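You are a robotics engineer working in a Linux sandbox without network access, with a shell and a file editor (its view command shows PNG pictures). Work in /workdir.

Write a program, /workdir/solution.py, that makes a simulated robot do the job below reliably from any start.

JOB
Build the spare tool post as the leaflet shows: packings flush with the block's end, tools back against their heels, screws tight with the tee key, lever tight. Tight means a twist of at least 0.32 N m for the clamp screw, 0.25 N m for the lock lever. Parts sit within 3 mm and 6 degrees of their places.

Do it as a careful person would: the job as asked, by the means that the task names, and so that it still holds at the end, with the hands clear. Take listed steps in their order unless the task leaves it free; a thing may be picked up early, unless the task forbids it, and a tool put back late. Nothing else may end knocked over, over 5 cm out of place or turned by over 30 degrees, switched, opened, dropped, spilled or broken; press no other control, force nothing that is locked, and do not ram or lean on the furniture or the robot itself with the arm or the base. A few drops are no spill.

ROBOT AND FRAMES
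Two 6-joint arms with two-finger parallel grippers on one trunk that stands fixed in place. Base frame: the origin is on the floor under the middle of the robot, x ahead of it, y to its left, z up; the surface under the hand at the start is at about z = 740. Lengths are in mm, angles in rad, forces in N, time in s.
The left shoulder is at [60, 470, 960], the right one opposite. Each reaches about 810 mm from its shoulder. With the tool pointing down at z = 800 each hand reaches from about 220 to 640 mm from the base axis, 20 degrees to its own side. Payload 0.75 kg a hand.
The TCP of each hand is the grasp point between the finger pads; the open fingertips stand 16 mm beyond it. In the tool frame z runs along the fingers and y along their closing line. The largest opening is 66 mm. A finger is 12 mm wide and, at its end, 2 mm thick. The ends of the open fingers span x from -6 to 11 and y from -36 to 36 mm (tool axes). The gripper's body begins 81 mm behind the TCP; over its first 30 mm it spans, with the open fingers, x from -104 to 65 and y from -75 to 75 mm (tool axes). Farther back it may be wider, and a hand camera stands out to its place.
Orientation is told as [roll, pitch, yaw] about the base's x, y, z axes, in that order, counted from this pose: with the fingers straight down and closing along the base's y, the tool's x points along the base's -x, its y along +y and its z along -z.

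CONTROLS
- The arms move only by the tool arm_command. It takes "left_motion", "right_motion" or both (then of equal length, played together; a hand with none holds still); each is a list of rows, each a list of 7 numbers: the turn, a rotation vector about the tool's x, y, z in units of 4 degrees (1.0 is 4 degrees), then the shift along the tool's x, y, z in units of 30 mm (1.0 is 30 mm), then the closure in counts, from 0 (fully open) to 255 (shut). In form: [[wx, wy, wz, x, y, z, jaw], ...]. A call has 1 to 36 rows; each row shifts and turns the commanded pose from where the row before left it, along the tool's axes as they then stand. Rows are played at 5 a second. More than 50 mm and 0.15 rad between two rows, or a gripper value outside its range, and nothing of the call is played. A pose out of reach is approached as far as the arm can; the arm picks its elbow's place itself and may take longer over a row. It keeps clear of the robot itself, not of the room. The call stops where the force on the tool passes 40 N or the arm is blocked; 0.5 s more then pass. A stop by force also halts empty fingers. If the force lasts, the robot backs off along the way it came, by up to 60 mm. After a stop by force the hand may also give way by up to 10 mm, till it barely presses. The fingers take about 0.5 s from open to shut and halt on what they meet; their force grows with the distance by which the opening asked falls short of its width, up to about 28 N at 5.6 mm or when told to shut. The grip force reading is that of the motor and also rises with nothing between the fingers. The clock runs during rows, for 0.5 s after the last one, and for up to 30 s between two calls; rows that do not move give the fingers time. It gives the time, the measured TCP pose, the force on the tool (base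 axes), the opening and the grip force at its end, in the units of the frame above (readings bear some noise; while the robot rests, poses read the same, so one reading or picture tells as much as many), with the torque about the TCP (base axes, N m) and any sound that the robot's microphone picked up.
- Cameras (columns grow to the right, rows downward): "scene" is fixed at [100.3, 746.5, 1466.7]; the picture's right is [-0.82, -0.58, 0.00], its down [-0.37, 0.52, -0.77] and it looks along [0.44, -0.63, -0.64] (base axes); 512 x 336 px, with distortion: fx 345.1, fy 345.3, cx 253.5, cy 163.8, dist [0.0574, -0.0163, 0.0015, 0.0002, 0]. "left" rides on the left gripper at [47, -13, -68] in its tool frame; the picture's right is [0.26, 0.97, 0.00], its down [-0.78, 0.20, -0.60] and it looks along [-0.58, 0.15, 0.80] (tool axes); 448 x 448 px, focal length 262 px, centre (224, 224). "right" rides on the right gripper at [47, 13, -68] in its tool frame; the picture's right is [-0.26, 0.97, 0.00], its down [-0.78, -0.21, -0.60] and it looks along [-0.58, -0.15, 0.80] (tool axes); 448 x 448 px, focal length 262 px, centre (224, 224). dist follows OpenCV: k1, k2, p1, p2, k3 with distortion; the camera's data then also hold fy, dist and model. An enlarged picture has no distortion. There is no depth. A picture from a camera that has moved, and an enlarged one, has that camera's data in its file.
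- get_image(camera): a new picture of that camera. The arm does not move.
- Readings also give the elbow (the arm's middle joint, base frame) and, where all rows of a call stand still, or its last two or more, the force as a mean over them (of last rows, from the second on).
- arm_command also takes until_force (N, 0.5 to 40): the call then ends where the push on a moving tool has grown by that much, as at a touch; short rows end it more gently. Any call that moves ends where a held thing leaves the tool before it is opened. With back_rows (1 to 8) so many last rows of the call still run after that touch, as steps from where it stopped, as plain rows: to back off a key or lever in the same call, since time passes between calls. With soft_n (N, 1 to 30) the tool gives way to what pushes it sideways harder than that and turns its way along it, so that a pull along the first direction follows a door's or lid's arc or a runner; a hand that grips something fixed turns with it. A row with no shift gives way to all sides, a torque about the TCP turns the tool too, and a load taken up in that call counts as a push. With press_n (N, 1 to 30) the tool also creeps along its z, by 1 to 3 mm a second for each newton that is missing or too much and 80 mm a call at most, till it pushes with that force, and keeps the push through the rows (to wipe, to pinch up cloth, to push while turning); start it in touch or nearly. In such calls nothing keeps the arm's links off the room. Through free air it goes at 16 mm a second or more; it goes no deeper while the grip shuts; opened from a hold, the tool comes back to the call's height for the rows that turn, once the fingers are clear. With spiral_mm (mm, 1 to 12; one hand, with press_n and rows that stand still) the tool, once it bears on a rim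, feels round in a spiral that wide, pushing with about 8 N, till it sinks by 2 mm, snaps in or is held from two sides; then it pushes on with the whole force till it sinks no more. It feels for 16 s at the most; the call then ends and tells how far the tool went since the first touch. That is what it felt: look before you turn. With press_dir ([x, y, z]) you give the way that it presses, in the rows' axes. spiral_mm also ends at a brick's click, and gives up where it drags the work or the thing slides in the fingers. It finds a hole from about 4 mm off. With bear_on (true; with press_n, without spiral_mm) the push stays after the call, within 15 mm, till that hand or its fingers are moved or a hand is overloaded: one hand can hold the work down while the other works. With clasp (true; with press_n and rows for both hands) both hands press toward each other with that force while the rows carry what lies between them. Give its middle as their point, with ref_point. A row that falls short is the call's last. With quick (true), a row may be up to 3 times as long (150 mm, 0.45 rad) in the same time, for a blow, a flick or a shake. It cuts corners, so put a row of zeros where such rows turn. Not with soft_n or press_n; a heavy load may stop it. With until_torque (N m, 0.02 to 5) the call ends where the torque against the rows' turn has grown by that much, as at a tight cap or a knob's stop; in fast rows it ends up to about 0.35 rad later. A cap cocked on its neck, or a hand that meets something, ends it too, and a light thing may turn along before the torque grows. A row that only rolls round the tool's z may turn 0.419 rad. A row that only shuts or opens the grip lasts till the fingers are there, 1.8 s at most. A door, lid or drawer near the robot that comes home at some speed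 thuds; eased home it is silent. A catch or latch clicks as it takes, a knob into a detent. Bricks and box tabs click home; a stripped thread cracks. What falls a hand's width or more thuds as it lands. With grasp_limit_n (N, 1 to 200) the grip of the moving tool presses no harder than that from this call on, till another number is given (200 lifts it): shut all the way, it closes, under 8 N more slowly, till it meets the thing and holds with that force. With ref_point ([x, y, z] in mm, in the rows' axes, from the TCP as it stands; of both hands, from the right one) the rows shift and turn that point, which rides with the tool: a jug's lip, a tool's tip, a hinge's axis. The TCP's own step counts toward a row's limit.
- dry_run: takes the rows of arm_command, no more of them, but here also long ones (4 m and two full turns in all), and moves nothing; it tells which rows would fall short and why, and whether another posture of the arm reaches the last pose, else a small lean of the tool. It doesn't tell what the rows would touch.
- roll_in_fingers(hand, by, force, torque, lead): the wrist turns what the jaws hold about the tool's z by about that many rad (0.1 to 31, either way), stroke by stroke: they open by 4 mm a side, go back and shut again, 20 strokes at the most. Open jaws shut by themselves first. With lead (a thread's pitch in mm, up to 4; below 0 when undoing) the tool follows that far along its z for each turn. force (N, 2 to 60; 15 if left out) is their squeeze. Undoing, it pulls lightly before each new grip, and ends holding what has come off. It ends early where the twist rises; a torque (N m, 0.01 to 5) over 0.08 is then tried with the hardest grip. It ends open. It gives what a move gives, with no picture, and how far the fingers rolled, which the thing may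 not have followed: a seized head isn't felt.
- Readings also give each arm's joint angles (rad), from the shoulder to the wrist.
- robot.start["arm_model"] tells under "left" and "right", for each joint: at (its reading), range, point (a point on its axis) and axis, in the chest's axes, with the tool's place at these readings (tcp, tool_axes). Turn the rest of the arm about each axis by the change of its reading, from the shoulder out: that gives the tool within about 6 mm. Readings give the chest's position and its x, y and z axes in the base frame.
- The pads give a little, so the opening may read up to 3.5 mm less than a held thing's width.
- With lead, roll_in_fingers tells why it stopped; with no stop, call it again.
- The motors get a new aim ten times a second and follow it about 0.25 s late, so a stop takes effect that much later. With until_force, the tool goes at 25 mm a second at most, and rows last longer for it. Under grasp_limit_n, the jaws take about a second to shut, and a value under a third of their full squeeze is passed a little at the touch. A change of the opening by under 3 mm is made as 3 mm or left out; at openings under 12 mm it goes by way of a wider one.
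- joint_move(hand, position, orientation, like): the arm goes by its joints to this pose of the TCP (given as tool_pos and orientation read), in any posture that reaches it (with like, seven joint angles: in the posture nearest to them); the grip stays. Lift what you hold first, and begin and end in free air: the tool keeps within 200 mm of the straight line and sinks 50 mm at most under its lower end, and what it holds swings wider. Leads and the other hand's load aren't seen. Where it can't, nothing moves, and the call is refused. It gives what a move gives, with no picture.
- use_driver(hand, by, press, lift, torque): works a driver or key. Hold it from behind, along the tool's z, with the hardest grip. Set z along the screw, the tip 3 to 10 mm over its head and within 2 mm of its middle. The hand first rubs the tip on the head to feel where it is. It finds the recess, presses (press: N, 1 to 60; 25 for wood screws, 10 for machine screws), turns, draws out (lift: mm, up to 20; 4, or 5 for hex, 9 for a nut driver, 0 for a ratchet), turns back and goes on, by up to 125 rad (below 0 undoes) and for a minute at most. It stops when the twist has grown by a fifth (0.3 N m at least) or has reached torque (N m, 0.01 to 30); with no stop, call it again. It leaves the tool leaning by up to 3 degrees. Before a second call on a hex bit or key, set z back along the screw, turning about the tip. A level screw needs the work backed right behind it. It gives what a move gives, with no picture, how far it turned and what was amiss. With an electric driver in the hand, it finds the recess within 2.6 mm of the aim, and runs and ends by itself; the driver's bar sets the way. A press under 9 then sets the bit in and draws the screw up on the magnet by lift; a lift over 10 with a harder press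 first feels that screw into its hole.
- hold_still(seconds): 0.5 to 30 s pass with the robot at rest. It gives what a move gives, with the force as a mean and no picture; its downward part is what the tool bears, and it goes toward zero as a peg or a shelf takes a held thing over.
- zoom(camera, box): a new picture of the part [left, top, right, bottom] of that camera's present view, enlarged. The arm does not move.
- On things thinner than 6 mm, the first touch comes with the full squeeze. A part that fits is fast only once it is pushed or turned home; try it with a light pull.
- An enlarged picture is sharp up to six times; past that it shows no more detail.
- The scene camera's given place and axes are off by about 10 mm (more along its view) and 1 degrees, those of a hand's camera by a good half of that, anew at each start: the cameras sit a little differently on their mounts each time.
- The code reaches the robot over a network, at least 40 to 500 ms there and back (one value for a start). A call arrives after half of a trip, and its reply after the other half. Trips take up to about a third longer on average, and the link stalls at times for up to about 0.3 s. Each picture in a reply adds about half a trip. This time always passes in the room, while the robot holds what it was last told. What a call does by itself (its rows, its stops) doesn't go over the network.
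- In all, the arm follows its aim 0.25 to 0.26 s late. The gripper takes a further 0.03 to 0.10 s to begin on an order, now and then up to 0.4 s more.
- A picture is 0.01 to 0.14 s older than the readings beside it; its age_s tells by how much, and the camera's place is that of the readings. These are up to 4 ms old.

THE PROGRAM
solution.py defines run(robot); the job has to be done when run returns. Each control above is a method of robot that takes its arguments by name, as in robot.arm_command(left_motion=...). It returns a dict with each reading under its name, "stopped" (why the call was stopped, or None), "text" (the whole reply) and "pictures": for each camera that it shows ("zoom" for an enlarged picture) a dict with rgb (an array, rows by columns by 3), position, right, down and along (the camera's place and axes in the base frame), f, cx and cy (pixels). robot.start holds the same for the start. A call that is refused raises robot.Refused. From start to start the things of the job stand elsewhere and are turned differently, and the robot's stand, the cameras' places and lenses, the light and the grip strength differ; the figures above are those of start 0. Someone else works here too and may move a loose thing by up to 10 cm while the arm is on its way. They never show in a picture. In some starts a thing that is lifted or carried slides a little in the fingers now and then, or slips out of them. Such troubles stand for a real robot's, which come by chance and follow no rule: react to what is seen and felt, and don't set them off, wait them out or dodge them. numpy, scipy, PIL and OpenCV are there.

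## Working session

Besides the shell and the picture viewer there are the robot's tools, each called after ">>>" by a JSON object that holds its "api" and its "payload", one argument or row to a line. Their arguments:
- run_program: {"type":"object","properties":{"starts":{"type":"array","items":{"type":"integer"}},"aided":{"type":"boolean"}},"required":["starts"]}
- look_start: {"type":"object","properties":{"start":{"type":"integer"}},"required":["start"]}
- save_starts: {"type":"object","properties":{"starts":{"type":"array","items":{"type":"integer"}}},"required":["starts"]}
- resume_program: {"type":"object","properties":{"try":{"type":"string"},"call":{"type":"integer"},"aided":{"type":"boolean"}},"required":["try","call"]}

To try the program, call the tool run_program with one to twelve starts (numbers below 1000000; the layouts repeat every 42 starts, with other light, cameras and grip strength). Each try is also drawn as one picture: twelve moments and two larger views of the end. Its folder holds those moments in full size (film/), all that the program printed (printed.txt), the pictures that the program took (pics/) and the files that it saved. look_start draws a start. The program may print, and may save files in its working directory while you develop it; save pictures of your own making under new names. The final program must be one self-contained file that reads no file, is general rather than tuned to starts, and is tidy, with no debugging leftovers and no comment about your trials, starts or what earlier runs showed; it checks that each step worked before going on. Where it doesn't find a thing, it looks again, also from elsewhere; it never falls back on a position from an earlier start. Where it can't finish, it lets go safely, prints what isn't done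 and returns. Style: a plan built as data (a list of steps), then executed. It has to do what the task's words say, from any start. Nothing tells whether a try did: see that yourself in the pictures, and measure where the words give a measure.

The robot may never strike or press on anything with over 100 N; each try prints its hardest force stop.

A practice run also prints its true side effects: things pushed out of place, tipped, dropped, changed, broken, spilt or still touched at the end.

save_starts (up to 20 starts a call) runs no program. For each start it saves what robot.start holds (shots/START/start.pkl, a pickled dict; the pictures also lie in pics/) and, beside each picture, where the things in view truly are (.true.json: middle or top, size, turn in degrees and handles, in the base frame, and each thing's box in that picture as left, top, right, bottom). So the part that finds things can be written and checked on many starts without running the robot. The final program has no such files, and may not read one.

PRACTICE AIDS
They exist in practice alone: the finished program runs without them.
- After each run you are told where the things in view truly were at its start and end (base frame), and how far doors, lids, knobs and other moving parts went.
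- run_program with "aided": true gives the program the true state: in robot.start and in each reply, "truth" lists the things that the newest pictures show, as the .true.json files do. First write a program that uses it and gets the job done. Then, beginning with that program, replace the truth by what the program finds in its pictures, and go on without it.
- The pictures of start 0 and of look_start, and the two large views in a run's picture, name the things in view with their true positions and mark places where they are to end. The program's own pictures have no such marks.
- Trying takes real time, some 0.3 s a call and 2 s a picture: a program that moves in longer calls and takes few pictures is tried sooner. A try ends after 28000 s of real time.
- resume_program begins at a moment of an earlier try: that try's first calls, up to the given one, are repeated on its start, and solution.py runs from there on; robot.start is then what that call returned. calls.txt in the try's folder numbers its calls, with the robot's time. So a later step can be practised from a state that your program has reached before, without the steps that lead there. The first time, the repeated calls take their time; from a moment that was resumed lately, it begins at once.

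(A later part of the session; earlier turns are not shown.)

```bash
cd /workdir && wc -l src/*.py && cat build.sh L && cat src/dev.py && cat src/1_math.py
```

```text
   141 src/1_math.py
   287 src/2_vision.py
   155 src/3_parts.py
   127 src/4_find.py
   246 src/5_arm.py
   269 src/6_cell.py
   169 src/7_grasp.py
   375 src/8_handle.py
   353 src/9_turn.py
   152 src/9_zplan.py
   102 src/dev.py
  2376 total
#!/bin/bash
cd /workdir
if [ "$1" = final ]; then cat src/[0-9]_*.py > solution.py; else cat src/[0-9]_*.py src/dev.py "$@" > solution.py; fi
python -c "import ast;ast.parse(open('solution.py').read())" && wc -l solution.py
#!/bin/bash
d=$(ls -d /workdir/runs/* | tail -1); [ -n "$1" ] && d=$(ls -d /workdir/runs/$1* | tail -1); echo $d; sed 's/np.float64(\([-0-9.e]*\))/\1/g; s/  */ /g' $d/log.txt | { [ -n "$A" ] && cat || grep -v ' gauge \[\[\|^ *[~^][~^]*$'; } | cut -c1-300${W:-230}

import pickle,time,sys,os,traceback
np.set_printoptions(precision=2,suppress=True,linewidth=200)
class Dev: pass
D=Dev();D.views=[];D.tag='';D.calls=0;D.truth={};D.moves=[];D.t0=time.time();D.clock=0
class Spy:
    Refused=None
    def __init__(s,r): s.r=r;s.start=r.start;s.Refused=r.Refused
    def __getattr__(s,n):
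        f=getattr(s.r,n)
        def g(**k):
            D.calls+=1;r=f(**k);D.last=r;D.clock=r.get('clock',D.clock)
            if r.get('stopped'): say('   !!',n,r['stopped'])
            if 'sound' in r.get('text','').lower() or 'heard' in r.get('text','').lower(): say('   SOUND',[l for l in r['text'].split('\n') if 'sound' in l.lower() or 'heard' in l.lower()])
            return r
        return g
_view=Arm.view
def _v(self,*a,**k):
    v=_view(self,*a,**k);v.log=dict(png=cv2.imencode('.png',v.rgb)[1],f=v.f,c=v.centre+.5,camera=v.camera.copy(),tag=D.tag,call=D.calls,side=self.side,q=self.q.copy(),pose=self.pose,opening=self.opening,truth=D.last.get('truth'),fits=[],lens=self.lens.copy());D.views.append(v.log);return v
Arm.view=_v
_refine=refine
def kind_of(sh): return next((k for k,v in SHAPES.items() if v is sh),None)
def refine(shape,start,prior,views,*a,**k):
    f=_refine(shape,start,prior,views,*a,**k)
    for v in views:
        if hasattr(v,'log'): v.log['fits'].append((kind_of(shape),f.pose,f.score,f.points,start,v.camera.copy()))
    return f
def P(T): return f"[{T[0,3]:.1f} {T[1,3]:.1f} {T[2,3]:.1f} | "+' '.join(f'{a:.1f}' for a in Rotation.from_matrix(T[:3,:3]).as_euler('xyz',degrees=True))+']'
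def G(A,B): g=gap(A,B);return f"(rot {g[:3]/DEG} mm {g[3:]})"
D.out=None
def say(*a):
    if D.out is None: D.out=open('log.txt','w')
    print(f'{D.calls:4d} {D.clock:5.0f}s',*a,file=D.out,flush=True)
def dump():
    pickle.dump(D.views,open('log.pkl','wb'));pickle.dump(D.moves,open('moves.pkl','wb'));say('real',round(time.time()-D.t0),'cpu',round(time.process_time()))
def state_of(c):
    T=c.things;ix=lambda t:None if t is None else T.index(t)
    return dict(things=[dict(t.__dict__) for t in T],arms=[{**{k:v for k,v in a.__dict__.items() if k not in('robot','reply','held','twin')},'held':ix(a.held)} for a in c.arms],extra={k:v for k,v in c.__dict__.items() if k not in('robot','arms','slide','things','sightings','watch','fitted')},fitted={k:ix(v) for k,v in c.fitted.items()})
def keep(c,name):
    pickle.dump(dict(state_of(c),call=D.calls),open(f'state_{name}.pkl','wb'));say('== kept',name)
def restore(robot,s):
    c=Cell.__new__(Cell);c.robot=robot;c.things=[Thing(**t) for t in s['things']];c.slide=c.things[0];c.sightings=[];c.arms=[];c.__dict__.update(s['extra']);c.fitted={k:c.things[v] for k,v in s.get('fitted',{}).items()}
    for a in s['arms']:
        A=Arm.__new__(Arm);A.jolted=False;A.way_out=None;A.__dict__.update(a);A.robot=robot;A.rows=[];A.held=None if a['held'] is None else c.things[a['held']];c.arms.append(A)
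    c.arms[0].twin,c.arms[1].twin=c.arms[::-1]
    D.calls=s['call'];return c
def run(robot):
    robot=Spy(robot)
    try: experiment(robot)
    except Exception: say(traceback.format_exc())
    dump()

_follow=Arm.follow
def _f(self,path,*a,**k):
    q0=self.q.copy();lead=self.lead.copy();band=self.band.copy()
    try: _follow(self,path,*a,**k)
    finally: D.moves.append(dict(side=self.side,tag=D.tag,call=D.calls,q0=q0,path=np.array(path),q=self.q.copy(),lead=lead,band=band,cmd=inverse(self.side,self.command),W=np.r_[self.reply[self.side+'_ft_torque'],self.reply[self.side+'_contact_force']]))
Arm.follow=_f

def traced(name,info=None):
    f=globals()[name]
    def g(*a,**k):
        old=D.tag;D.tag=name
        try: r=f(*a,**k)
        finally: D.tag=old
        if info: say(' ',name,info(r,*a))
        return r
    globals()[name]=g
traced('take',lambda a,c,s,i,g:f"{s.thing.kind} {a.side} skew {s.skew/DEG:.0f} moved {G(s.thing.pose,s.choice(i,g))} opening {a.opening} of {a.width} tilt {180-lean(a.pose)/DEG:.0f} score {D.views[-1]['fits'][-1][2]:.2f}")
traced('set_down',lambda r,c,a,T:P(T));traced('gauge',lambda r,c,a,t,*b:[[(f[0],round(f[2],2),f[3]) for f in v['fits']] for v in D.views[-2:]])
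_insp=Cell.inspect
def _i(s,t):
    old=D.tag;D.tag='inspect';p=t.pose;r=_insp(s,t);D.tag=old;say('  inspect',t.kind,r,P(t.pose),G(t.pose,p));return r
Cell.inspect=_i
def resume(robot,run,name):
    s=pickle.load(open(f'/workdir/runs/{run}/state_{name}.pkl','rb'))
    old='fitted' in s['things'][0]
    if old: s['things'][0]['mounted']=s['things'][0].pop('fitted')
    c=restore(robot,s)
    if old:
        c.things+=[Thing(k,T) for k,T in pickle.load(open(f'/workdir/tmp/found{run.split("start")[1]}.pkl','rb'))]
        c.table=c.slide.pose[:3,3]+np.array([(x,y,-53.6) for x in range(-200,300,12) for y in range(-590,550,12)])
    for a in c.arms: a.reply=robot.start
    return c
def shots(c,arm,pt,r,tag):
    D.tag=tag
    return [c.view(a,pt+r*np.r_[np.eye(3),-np.eye(3)],1.0) for a in (arm,arm.twin)]
def tr(name,near,r=14):
    T=[t for v in D.views[-2:] for t in (v['truth'] or []) if name in t['name'] and length(np.subtract(t['centre'][:2],near[:2]))<r and t['centre'][2]>795]
    return (T[-1]['centre'],T[-1]['yaw'],T[-1]['tilt']) if T else None
def FT(a): return a.reply[a.side+'_contact_force'],a.reply[a.side+'_ft_torque']
def ktr(near=None):
    T=[t for t in D.views[-1]['truth'] or [] if 'tee key' in t['name'] or ('clamp' in t['name'] and t['centre'][2]>800 and (near is None or length(np.subtract(t['centre'][:2],near[:2]))<8)) or 'slotted' in t['name']]
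    return ' '.join(f"{t['name'][-5:]}{[int(v) for v in t['centre']]}y{t['yaw']:.0f}t{t['tilt']}" for t in T)
def parts():
    T=D.views[-1]['truth'] or [];b=[t for t in T if 'tool block' in t['name']]
    if not b: return None
    b=b[0];B=at(*b['centre'])@rz((wrap((b['yaw']-90)*DEG,np.pi)));row=[]
    for n in ('packing','lathe tool'):
        for t in sorted([t for t in T if n in t['name'] and 'rest' not in t['name'] and length(np.subtract(t['centre'],b['centre']))<45],key=lambda t:-t['centre'][1]):
            row.append(apply(inv(B),t['centre'])[:2].round(1).tolist())
    return b['yaw'],b['tilt'],row
"""Builds the spare tool post as its leaflet shows.

The hand cameras find every thing by fitting a model of its edges to the pictures.  The bolted
slide serves as the gauge that the arms are calibrated on.  Poses are 4 x 4 matrices in the base
frame, lengths are in mm and angles in rad.
"""
import functools
import itertools
from dataclasses import dataclass, field

import cv2
import numpy as np
from scipy.optimize import least_squares
from scipy.spatial import ConvexHull, KDTree
from scipy.spatial.transform import Rotation

DEG = np.pi / 180
TABLE = 740.0
X, Y, Z = np.eye(3)


class Trouble(Exception):
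    """A step did not go as planned."""


class Stop(Trouble):
    """An arm met a force or a torque that ended its move."""


class Slip(Trouble):
    """The fingers lost what they held."""


# ---------------------------------------------------------------- rigid motions

def at(x=0.0, y=0.0, z=0.0):
    return np.array([[1, 0, 0, x], [0, 1, 0, y], [0, 0, 1, z], [0, 0, 0, 1.0]])


def rx(a):
    c, s = np.cos(a), np.sin(a)
    return np.array([[1, 0, 0, 0], [0, c, -s, 0], [0, s, c, 0], [0, 0, 0, 1]])


def ry(a):
    c, s = np.cos(a), np.sin(a)
    return np.array([[c, 0, s, 0], [0, 1, 0, 0], [-s, 0, c, 0], [0, 0, 0, 1]])


def rz(a):
    c, s = np.cos(a), np.sin(a)
    return np.array([[c, -s, 0, 0], [s, c, 0, 0], [0, 0, 1, 0], [0, 0, 0, 1]])


def pose(axes, place=(0, 0, 0)):
    T = at(*place)
    T[:3, :3] = axes[:3, :3]
    return T


def twist(step):
    """The pose given by a rotation vector followed by a shift."""
    return pose(cv2.Rodrigues(np.array(step[:3], float))[0], step[3:])


def inv(T):
    return pose(T.T, -T[:3, 3] @ T[:3, :3])


def apply(T, points):
    return np.asarray(points, float) @ T[:3, :3].T + T[:3, 3]


def length(v):
    return np.linalg.norm(v, axis=-1)


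def unit(v):
    return v / (length(v)[..., None] + 1e-12)


def wrap(a, period=2 * np.pi):
    return (a + period / 2) % period - period / 2


def heading(v):
    return np.arctan2(v[1], v[0])


def lean(T):
    """The angle between a pose's z and the vertical."""
    return np.arccos(np.clip(T[2, 2], -1, 1))


def gap(A, B):
    """The rotation vector and the shift, in base axes, that take pose B to pose A."""
    R = A[:3, :3] @ B[:3, :3].T
    v, c = np.array([R[2, 1] - R[1, 2], R[0, 2] - R[2, 0], R[1, 0] - R[0, 1]]) / 2, (R.trace() - 1) / 2
    v = unit(v) * np.arctan2(length(v), c) if c > -0.99 else Rotation.from_matrix(R).as_rotvec()
    return np.concatenate([v, A[:3, 3] - B[:3, 3]])


def nudge(T, step):
    """Turns a pose about its own origin and shifts it, both in base axes."""
    return pose(twist(step) @ T, T[:3, 3] + step[3:])


def about(point, T):
    """The turn T, made about a point."""
    return at(*point) @ T @ at(*-np.asarray(point, float))


def turns(n):
    return [rz(2 * np.pi * k / n) for k in range(n)]


def swept(T, angles):
    """The motions that turn clockwise about a pose's z by these angles."""
    return [T @ rz(-angle) @ inv(T) for angle in angles]


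def along(z, place=(0, 0, 0)):
    """A pose whose z points along the given direction."""
    z = unit(np.asarray(z, float))
    x = unit(np.cross(Y if abs(z[1]) < 0.9 else X, z))
    return pose(np.stack([x, np.cross(z, x), z], 1), place)


def between(A, B, step=15.0, turn=0.1):
    """Poses on the straight way from A (left out) to B."""
    d = gap(B, A)
    n = int(max(length(d[3:]) / step, length(d[:3]) / turn)) + 1
    return [nudge(A, d * k / n) for k in range(1, n + 1)]


def belief(degrees, mm, axes=np.eye(4)):
    """The information matrix of a pose known to within these spreads along the given axes."""
    spread = np.concatenate([DEG * np.ones(3) * degrees, np.ones(3) * mm])
    R = np.kron(np.eye(2), axes[:3, :3])
    return R @ np.diag(spread ** -2.0) @ R.T
```

```bash
cd /workdir && cat src/3_parts.py src/5_arm.py
```

```text
# ---------------------------------------------------------------- the things of the job

STUD_TOP = 96.7
SLIDE_HEIGHT = 53.6
PIN = np.array([-19.0, 0, 0])
PACKING_PLACES = [rz(turn) @ at(-13, 21.3, 9.7) for turn in (0, np.pi)]
ON_PACKING = at(16, 0, 5)
HANDLE = at(10, 0, 21.5) @ ry(-19 * DEG)
SCREW_HOLES = [np.array([x, y, 42.0]) for x in (14.1, -14.1) for y in (21.3, -21.3)]


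def slide_shape():
    s = Shape().box((-36, -108, -25), (36, 42, 0)).box((-29, -116.3, -46.1), (29, 47.4, -25))
    s.box((-62.2, -130.4, -SLIDE_HEIGHT), (62.2, 62.2, -46.1))
    s.rod((0, 0, 0), (0, 0, STUD_TOP - 0.8), 4.76, rims=[0]).rim((0, 0, STUD_TOP), 4)
    s.rod(PIN, PIN + 14 * Z, 3, rims=[0]).rim(PIN + 15 * Z, 2.3)
    s.rod((0, -118.8, -13), (0, -130.8, -13), 17).rod((0, -130.8, -13), (0, -140, -13), 24.4)
    for x, y in itertools.product((-50.3, 50.3), (50.4, -118.8)):
        s.rod((x, y, -46.1), (x, y, -40.6), 6.2)
    return s.hull(list(itertools.product((-22, 22), (-140, -166), (-35, 9))))


def block_shape():
    s = Shape().box((-26, -28, 0), (26, 28, 9.7)).box((-26, -28, 31.3), (26, 28, 42))
    s.box((-26, -14.5, 9.7), (26, 14.5, 31.3), edges='xz').rim((0, 0, 42), 10.3)
    for hole in SCREW_HOLES:
        s.rim(hole, 4.7)
    return s


def tool_shape():
    s = Shape().box((-48, -6, 0), (-17.5, 6, 12), 'green').box((-17.5, -6, 0), (35.4, 6, 12), edges='x')
    s.line((35.4, 6, 12), (48, 5.8, 12), (35.4, -3, 12))
    return s.hull([(35.4, y, z) for y in (-4, 6) for z in (0, 12)] + [(48, 5.8, 12)])


def lever_shape():
    s = Shape().rod((0, 0, 0), (0, 0, 27.6), 15).rim((0, 0, 18.2), 15).rim((0, 0, 0), 6.5)
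    s.hull(np.concatenate([15 * circle(16) + 27.6 * Z, 10.5 * circle(16) + 30.9 * Z])).rim(30.9 * Z, 10.5)
    return s.rod(*apply(HANDLE, [0 * X, 60 * X]), 4.4, rims=[])


def key_shape():
    s, hexagon = Shape().rounded_box((-36, -7, 89.5), (36, 7, 106), 3.2, 'red'), 3.46 * circle(6)
    for corner in hexagon:
        s.line(corner, corner + 89.5 * Z)
    return s.line(*hexagon, hexagon[0]).hull(np.concatenate([hexagon, hexagon + 89.5 * Z]))


def screw_block_shape():
    s = Shape().box((-85, -22, 0), (85, 22, 22), 'wood')
    for x in (-66, -22, 22, 66):
        s.rim((x, 0, 22), 4.5)
    return s


SHAPES = {
    'slide': slide_shape(),
    'sleeve': Shape().rod((0, 0, 0), (0, 0, 48), 9, 'bronze').rim(48 * Z, 6.24),
    'ring': Shape().rod((0, 0, 0), (0, 0, 8), 27).rim(8 * Z, 10.3).rim(PIN + 8 * Z, 4.9),
    'block': block_shape(),
    'packing': Shape().box((-39, -6, 0), (39, 6, 5), 'brass').box((-39, -6, 5), (-32, 6, 17), 'brass'),
    'tool': tool_shape(),
    'screw': Shape().rod(22 * Z, 30 * Z, 6.5, 'dark').rod((0, 0, 0), 22 * Z, 3.7, 'dark', [0]).rim(30 * Z, 3.5),
    'collar': Shape().rod((0, 0, 0), (0, 0, 28), 12).rim(28 * Z, 6.4),
    'washer': Shape().rod((0, 0, 0), (0, 0, 5), 14, 'brass').rim(5 * Z, 6.4),
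    'lever': lever_shape(),
    'key': key_shape(),
    'key block': Shape().box((-32, -32, 0), (32, 32, 34), 'wood').rim(34 * Z, 4.5),
    'peg': Shape().box((-22, -22, 0), (22, 22, 11.7), 'wood').rod(11.7 * Z, 20 * Z, 8, 'wood', rims=[]),
    'screw block': screw_block_shape(),
    'rest': (Shape().box((-42, -22, 0), (42, -12.4, 14)).box((-42, 12.4, 0), (42, 22, 14))
             .box((-42, -12.4, 0), (42, 12.4, 5.4))),
    'leaflet': (Shape().box((-96, -210, 0), (96, 210, 3))
                .hull([(x + d, y, z) for x, z in ((-96, 0), (-10, 265)) for y in (-210, 210) for d in (0, 8)])),
}
PIN_HOLE = Shape().rim(PIN + 8 * Z, 4.9)


def resting(kind, turn, raised=0.0):
    """A way to lie on the table, with the shape's middle over the origin."""
    corners = apply(turn, SHAPES[kind].corners)
    return at(*-apply(turn, SHAPES[kind].middle)[:2], raised - corners[:, 2].min()) @ turn


UPRIGHT, QUARTER = np.eye(4), np.pi / 2
LIES = {kind: [resting(kind, *way) for way in ways] for kind, ways in {
    'leaflet': [[UPRIGHT]], 'screw block': [[UPRIGHT]], 'key block': [[UPRIGHT]], 'peg': [[UPRIGHT]],
    'block': [[UPRIGHT]], 'rest': [[UPRIGHT]], 'ring': [[UPRIGHT]],
    'key': [[UPRIGHT, 6], [rx(QUARTER + 2 * DEG)]],
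    'tool': [[UPRIGHT]],
    'lever': [[ry(9 * DEG) @ rx(QUARTER)], [ry(9 * DEG) @ rx(-QUARTER)], [UPRIGHT]],
    'packing': [[UPRIGHT], [rx(QUARTER)], [rx(-QUARTER)], [UPRIGHT, 7], [ry(0.3)], [ry(-0.3)]],
    'sleeve': [[UPRIGHT], [ry(QUARTER)]],
    'collar': [[UPRIGHT], [ry(QUARTER)]],
    'washer': [[UPRIGHT, 20], [UPRIGHT]],
    'screw': [[ry(83 * DEG)], [UPRIGHT, 6]],
}.items()}
COUNTS = {'packing': 2, 'tool': 2, 'screw': 4}
WEIGHTS = {'block': 5.7, 'lever': 1.7, 'ring': 1.2, 'tool': 1.0}


# ---------------------------------------------------------------- the gripper, in its tool frame

TIP = np.array([2.9, 0, 16.0])
FINGER = [[(8, 0, 16), (-2.1, 0, 16), (7.5, 2.2, 16), (-2.1, 2.2, 16),
           (17, 4.9, -30), (-18.5, 4.5, -30), (17, 21.8, -30), (-18.5, 21.8, -30)],
          [(17, 4.9, -30), (-18.5, 4.5, -30), (17, 21.8, -30), (-18.5, 21.8, -30)]
          + list(itertools.product((29, -25), (6, 24), (-45, -55)))
          + list(itertools.product((17, -22), (6, 26), [-81]))]
FINGER_EDGES = [[(16.53, 4.95, -30), (7.98, 0, 16), (-2.11, 0, 16), (-23.67, 5.88, -45)],
                [(7.51, 2.18, 16), (16.96, 21.79, -30)],
                [(8.27, 4.95, -35), (1.26, 1.98, -1.43), (-13.58, 5.88, -45)]]
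BODY = [((-28, -75, -116), (28, 75, -81)), ((-30, -30, -215), (30, 30, -116)),
        ((-104, -28, -175), (-28, 28, -98)), ((28, -27, -92), (66, 27, -62))]
HAND_BALLS = np.array([(-45, 0, -135, 75), (0, 45, -100, 45), (0, -45, -100, 45), (40, 0, -77, 40),
                       (0, 0, -50, 55), (0, 0, -5, 40)])
OPEN = 66.0


def both_fingers(corners, opening):
    return [(np.array(corners) + opening / 2 * Y) * [1, side, 1] for side in (-1, 1)]


@functools.lru_cache(None)
def finger_shape(opening):
    s = Shape()
    for piece in FINGER:
        for corners in both_fingers(piece, opening):
            s.hull(corners)
    return s


@functools.lru_cache(None)
def gripper_shape(opening):
    s = Shape()
    s.solids += finger_shape(opening).solids
    for low, high in BODY:
        s.box(low, high)
    return s


def finger_outline(opening):
    s = Shape()
    for edge in FINGER_EDGES:
        for corners in both_fingers(edge, opening):
            s.line(*corners)
    return s


def tool_axes(azimuth, tilt=0.0, roll=0.0):
    """The fingers point down, then tilt so that they point toward the azimuth; the camera is behind them."""
    return rz(azimuth) @ ry(np.pi - tilt) @ rz(roll)


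# ---------------------------------------------------------------- the arms

SIDES = {'left': -1, 'right': 1}
RANGES = np.array([[-3.0, 3.0], [-1.7, 1.15], [0.64, 2.9], [-2.9, 2.9], [0.2, 2.1], [-2.95, 2.95]])
READING_OFFSETS = np.array([0, -1.4, 0.9, 0, -0.2, 0]) / 1000
DROOP = np.array([0, 54, 16, 40, 40, 0]) / 1e6
YIELD = np.array([0, 6, 2, 16, 16, 16]) / 1e6
FRICTION = np.array([2, 10.5, 6.5, 3, 4, 2.5]) / 1000
TRUNK_FRONT, TRUNK_TOP = 182, 843
UPPER_ARM, CROOK = np.hypot(60, 300), np.arctan2(60, 300)


def shoulder(side):
    return np.array([60, -470 * SIDES[side], 960.0])


def links(side, q):
    s = SIDES[side]
    steps = [at(*shoulder(side)) @ rz(s * q[0]), ry(q[1]), at(60, 0, 300) @ ry(q[2]),
             at(z=300) @ rz(s * q[3]), ry(q[4]), rz(s * q[5]) @ at(z=200)]
    return np.array(list(itertools.accumulate(steps, np.matmul)))


def forward(side, q):
    return links(side, q)[-1]


def jacobian(side, q, point=(0, 0, 0)):
    """How the tool turns, and a point of the tool frame moves, with each joint."""
    L = links(side, q)
    axes = np.where(np.array([1, 0, 0, 1, 0, 1])[:, None], SIDES[side] * L[:, :3, 2], L[:, :3, 1])
    return np.concatenate([axes.T, np.cross(axes, apply(L[-1], point) - L[:, :3, 3]).T])


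def elbow_angle(side, T):
    """The elbow's angle at one tool pose or many; a pose that is too far gives a straight elbow."""
    reach = length(T[..., :3, 3] - 200 * T[..., :3, 2] - shoulder(side))
    return CROOK + np.arccos(np.clip((reach ** 2 - UPPER_ARM ** 2 - 300 ** 2) / (600 * UPPER_ARM), -1, 1))


def inverse(side, T):
    """The joint angles of one tool pose or many."""
    s, wrist = SIDES[side], (T[..., :3, 3] - 200 * T[..., :3, 2] - shoulder(side)).T
    bend = elbow_angle(side, T) - CROOK
    lift = np.arctan2(np.hypot(*wrist[:2]), wrist[2]) - np.arctan2(300 * np.sin(bend), UPPER_ARM + 300 * np.cos(bend))
    forearm = Rotation.from_euler('ZY', np.transpose([heading(wrist), lift + bend]))
    x, y, z = (forearm.inv().as_matrix() @ T[..., :3, :3]).T
    return np.transpose([s * heading(wrist), lift - CROOK, bend + CROOK, s * heading(z),
                         np.arccos(np.clip(z[2], -1, 1)), s * np.arctan2(y[2], -x[2])])


def trunk_gap(T):
    """The gap between the gripper, at one pose or many, and the robot's trunk."""
    poses, skin = T.reshape(-1, 4, 4), gripper_shape(OPEN).skin[0][::12]
    gaps, near = np.full(len(poses), 100.0), poses[:, 0, 3] - 200 * poses[:, 0, 2].clip(0) < TRUNK_FRONT + 170
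    x, z = (poses[near, k, :3] @ skin.T + poses[near, k, 3:] for k in (0, 2))
    gaps[near] = np.maximum(x - TRUNK_FRONT, z - TRUNK_TOP).min(1)
    return gaps.reshape(T.shape[:-2])


def leverage(side, q):
    """The lever of the hand's weight about each joint."""
    return jacobian(side, q, (0, 0, -100))[5]


def camera_pose(picture):
    axes = np.stack([picture['right'], picture['down'], picture['along']], 1)
    return pose(Rotation.from_matrix(axes).as_matrix(), picture['position'])


class Arm:
    """One arm.  It leads each joint's command by that joint's droop and friction."""

    def __init__(self, robot, side):
        self.robot, self.side, self.twin = robot, side, None
        self.errors = np.zeros(14)
        self.lead, self.band = np.zeros(6), np.zeros(6)
        self.jaw, self.held, self.grasp, self.width = 0.0, None, None, 0.0
        self.command, self.rows, self.goal, self.directions = None, [], None, None
        self.jolted, self.way_out = False, None
        self.read(robot.start)
        self.lens = inv(forward(side, self.q)) @ camera_pose(robot.start['pictures'][side])

    def read(self, reply):
        side, self.reply = self.side, reply
        told = pose(Rotation.from_euler('xyz', reply[side + '_orientation']).as_matrix() @ ry(np.pi)[:3, :3],
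                    reply[side + '_tool_pos'])
        q = np.delete(reply[side + '_joint angles'], 2) + READING_OFFSETS
        J, trust = jacobian(side, q), belief(0.06, 0.12)
        self.q = q + np.linalg.solve(J.T @ trust @ J + np.eye(6) / 0.0007 ** 2, J.T @ trust @ gap(told, forward(side, q)))
        self.opening = reply[side + '_opening']

    def true_pose(self, q, errors=None):
        """Where the fingers truly are at these readings: joint offsets, sag, and the fingers' seat."""
        e = self.errors if errors is None else errors
        sag = np.array([0, e[6], e[7], 0, 0, 0]) * leverage(self.side, q) / 500
        return forward(self.side, q + e[:6] + sag) @ twist(e[8:])

    @property
    def pose(self):
        return self.true_pose(self.q)

    def joints(self, T):
        """The readings at which the fingers truly are at T."""
        q = inverse(self.side, T @ inv(twist(self.errors[8:]))) - self.errors[:6]
        return q - np.array([0, *self.errors[6:8], 0, 0, 0]) * leverage(self.side, q) / 500

    def leeway(self, T):
        """How far the joints are from the ends of their ranges, and from the trunk, at one tool pose or many."""
        q = inverse(self.side, T) - self.errors[:6]
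        return np.minimum(np.minimum(q - RANGES[:, 0], RANGES[:, 1] - q).min(-1), trunk_gap(T) / 400)

    def azimuth(self, point):
        return heading(np.subtract(point[:2], shoulder(self.side)[:2]))

    def balls(self, q):
        """Balls that cover the forearm and the hand: their centres and radii."""
        L = links(self.side, q)
        forearm = np.c_[np.linspace(L[2, :3, 3], L[3, :3, 3], 6), np.full(6, 50)]
        return np.concatenate([forearm, np.c_[apply(L[-1], HAND_BALLS[:, :3]), HAND_BALLS[:, 3]]])

    def aim(self, q, directions):
        """The commanded pose that holds the joints at q while they turn in these directions."""
        droop = DROOP * leverage(self.side, q)
        if self.held:
            centre = apply(self.held.in_hand, self.held.shape.middle)
            droop += YIELD * WEIGHTS.get(self.held.kind, 0.5) * jacobian(self.side, q, centre)[5]
        return forward(self.side, q + droop + self.lead + directions * (FRICTION + 0.42 * abs(droop) + self.band))

    def queue(self, *poses):
        """Adds the rows that lead to these commanded poses."""
        for T in poses:
            for piece in between(self.command, T, 48, 0.145):
                d = gap(inv(self.command) @ piece, np.eye(4))
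                self.rows.append([*d[:3] / (4 * DEG), *d[3:] / 30, self.jaw])
                self.command = piece

    def trace(self, path):
        """Adds the rows that run through these joint readings."""
        path = np.array([self.goal if self.rows else self.q, *path])
        if abs(np.diff(path, axis=0)).max() > 1.0:
            raise Trouble(f'the {self.side} wrist would have to swing round')
        directions = np.clip(np.diff(path, axis=0) / 0.0004, -1, 1)
        self.queue(*[self.aim(q, d) for q, d in zip(path, [directions[0], *directions])])
        self.goal, self.directions = path[-1], directions[-1]

    def send(self, **options):
        """Plays the rows."""
        rows, self.rows = self.rows, []
        for k in range(0, len(rows), 36):
            self.read(self.robot.arm_command(**{self.side + '_motion': rows[k:k + 36]}, **options))
            self.twin.read(self.reply)
            if why := self.reply['stopped']:
                self.command, self.jolted = forward(self.side, self.q), 'now the measured one' not in why
                raise (Slip if 'left the tool' in why else Stop)(f'the {self.side} arm was stopped: {why}')

    def follow(self, path, free=True):
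        """Runs through joint readings and rests in the middle of the friction's band, where nothing creeps."""
        for _ in range(3):
            self.trace(path)
            self.queue(self.command, self.command, self.aim(self.goal, 0))
            try:
                self.send()
                break
            except Slip:
                self.check_hold()
                path = path[length(path - self.q).argmin():]
        if free and abs(self.goal - self.q).max() > 0.06:
            raise Trouble(f'the {self.side} arm does not get where it is sent')
        if free:
            short = np.clip(self.goal - self.q, -0.012, 0.012)
            self.lead += 0.25 * short * abs(self.directions)
            self.band = np.clip(self.band + 0.06 * short * self.directions, -0.003, 0.004)

    def line(self, *poses, step=15.0, turn=0.1):
        """Joint readings on straight lines through true poses, from where the rows end."""
        first = self.true_pose(self.goal) if self.rows else self.pose
        return [self.joints(T) for A, B in zip([first, *poses], poses) for T in between(A, B, step, turn)]

    def glide(self, *poses, step=15.0, turn=0.1, free=True):
        self.follow(self.line(*poses, step=step, turn=turn), free)

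    def check_hold(self):
        if self.held and not -4.5 < self.opening - self.width < 4:
            lost, self.held = self.held, None
            raise Slip(f'the {lost.kind} is not in the fingers')

    def roll(self, angle):
        """Adds rows that turn only the last joint."""
        n = int(abs(angle) / 0.36) + 1
        self.rows += [[0, 0, angle / n / (4 * DEG), 0, 0, 0, self.jaw] for _ in range(n + 1)]
        self.rows[-1][2], self.command = 0, self.command @ rz(angle)

    def settle(self, T, point=TIP, sideways=0.6, height=1.0, tries=5, free=True):
        """Small corrections, with as few of the large joints as will do, until a tool point is in place."""
        for _ in range(tries):
            error = gap(T @ at(*point), self.pose @ at(*point))
            if length(error[3:5]) < sideways and abs(error[5]) < height and length(error[:3]) < 0.8 * DEG:
                break
            J, trust = jacobian(self.side, self.q, point), belief(0.4, (sideways / 2, sideways / 2, height / 2))
            choices = []
            for moving in itertools.product((0, 1), repeat=3):
                K = J * [*moving, 1, 1, 1]
                step = np.linalg.solve(K.T @ trust @ K + np.eye(6) / 0.02 ** 2, K.T @ trust @ error)
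                left = error - K @ step
                choices.append((left @ trust @ left + 3 * sum(moving), step))
            self.follow([self.q + min(choices, key=lambda c: c[0])[1]], free)

    def set_jaw(self, opening):
        """Takes effect with the next move."""
        self.jaw = float(np.clip(255 * (1 - opening / OPEN), 0, 255))

    def grip(self, opening, **options):
        self.set_jaw(opening)
        self.queue(self.command, self.command)
        self.send(**options)

    def wake(self, T):
        """Sets the commanded pose anew, by a move of the joints through free air."""
        q = self.joints(T)
        self.command, self.jolted = forward(self.side, q), False
        angles = Rotation.from_matrix((self.command @ ry(np.pi))[:3, :3]).as_euler('xyz')
        self.read(self.robot.joint_move(hand=self.side, position=self.command[:3, 3], orientation=angles,
                                        like=np.insert(q, 2, 0)))

    def looking(self, point, distance, azimuth, tilt, roll=0.0, pixel=(0, -0.3)):
        """The tool pose that shows a point in the part of the picture that the fingers leave free."""
        camera = tool_axes(azimuth, tilt, roll) @ self.lens
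        return pose(camera, point - distance * unit(camera[:3, :3] @ [*pixel, 1])) @ inv(self.lens)

    def view(self, points=None, margin=1.25):
        """A new picture, enlarged round the points if there are any."""
        box = None
        if points is not None:
            P = apply(inv(self.pose @ self.lens), points)
            u = np.clip(224 + 262.3 * P[:, :2] / np.maximum(P[:, 2:], 10), 0, 448)
            size = int(np.clip(margin * np.ptp(u, axis=0).max() + 8, 76, 448))
            corner = np.clip((u.min(0) + u.max(0) - size) / 2, 0, 448 - size).astype(int).tolist()
            box = corner + [c + size for c in corner] if size < 400 else None
        reply = self.robot.zoom(camera=self.side, box=box) if box else self.robot.get_image(camera=self.side)
        picture = reply['pictures']['zoom' if box else self.side]
        view = View(picture, self.pose @ self.lens, [(finger_shape(round(self.opening)), self.pose)])
        view.arm, view.q = self, self.q.copy()
        return view
```

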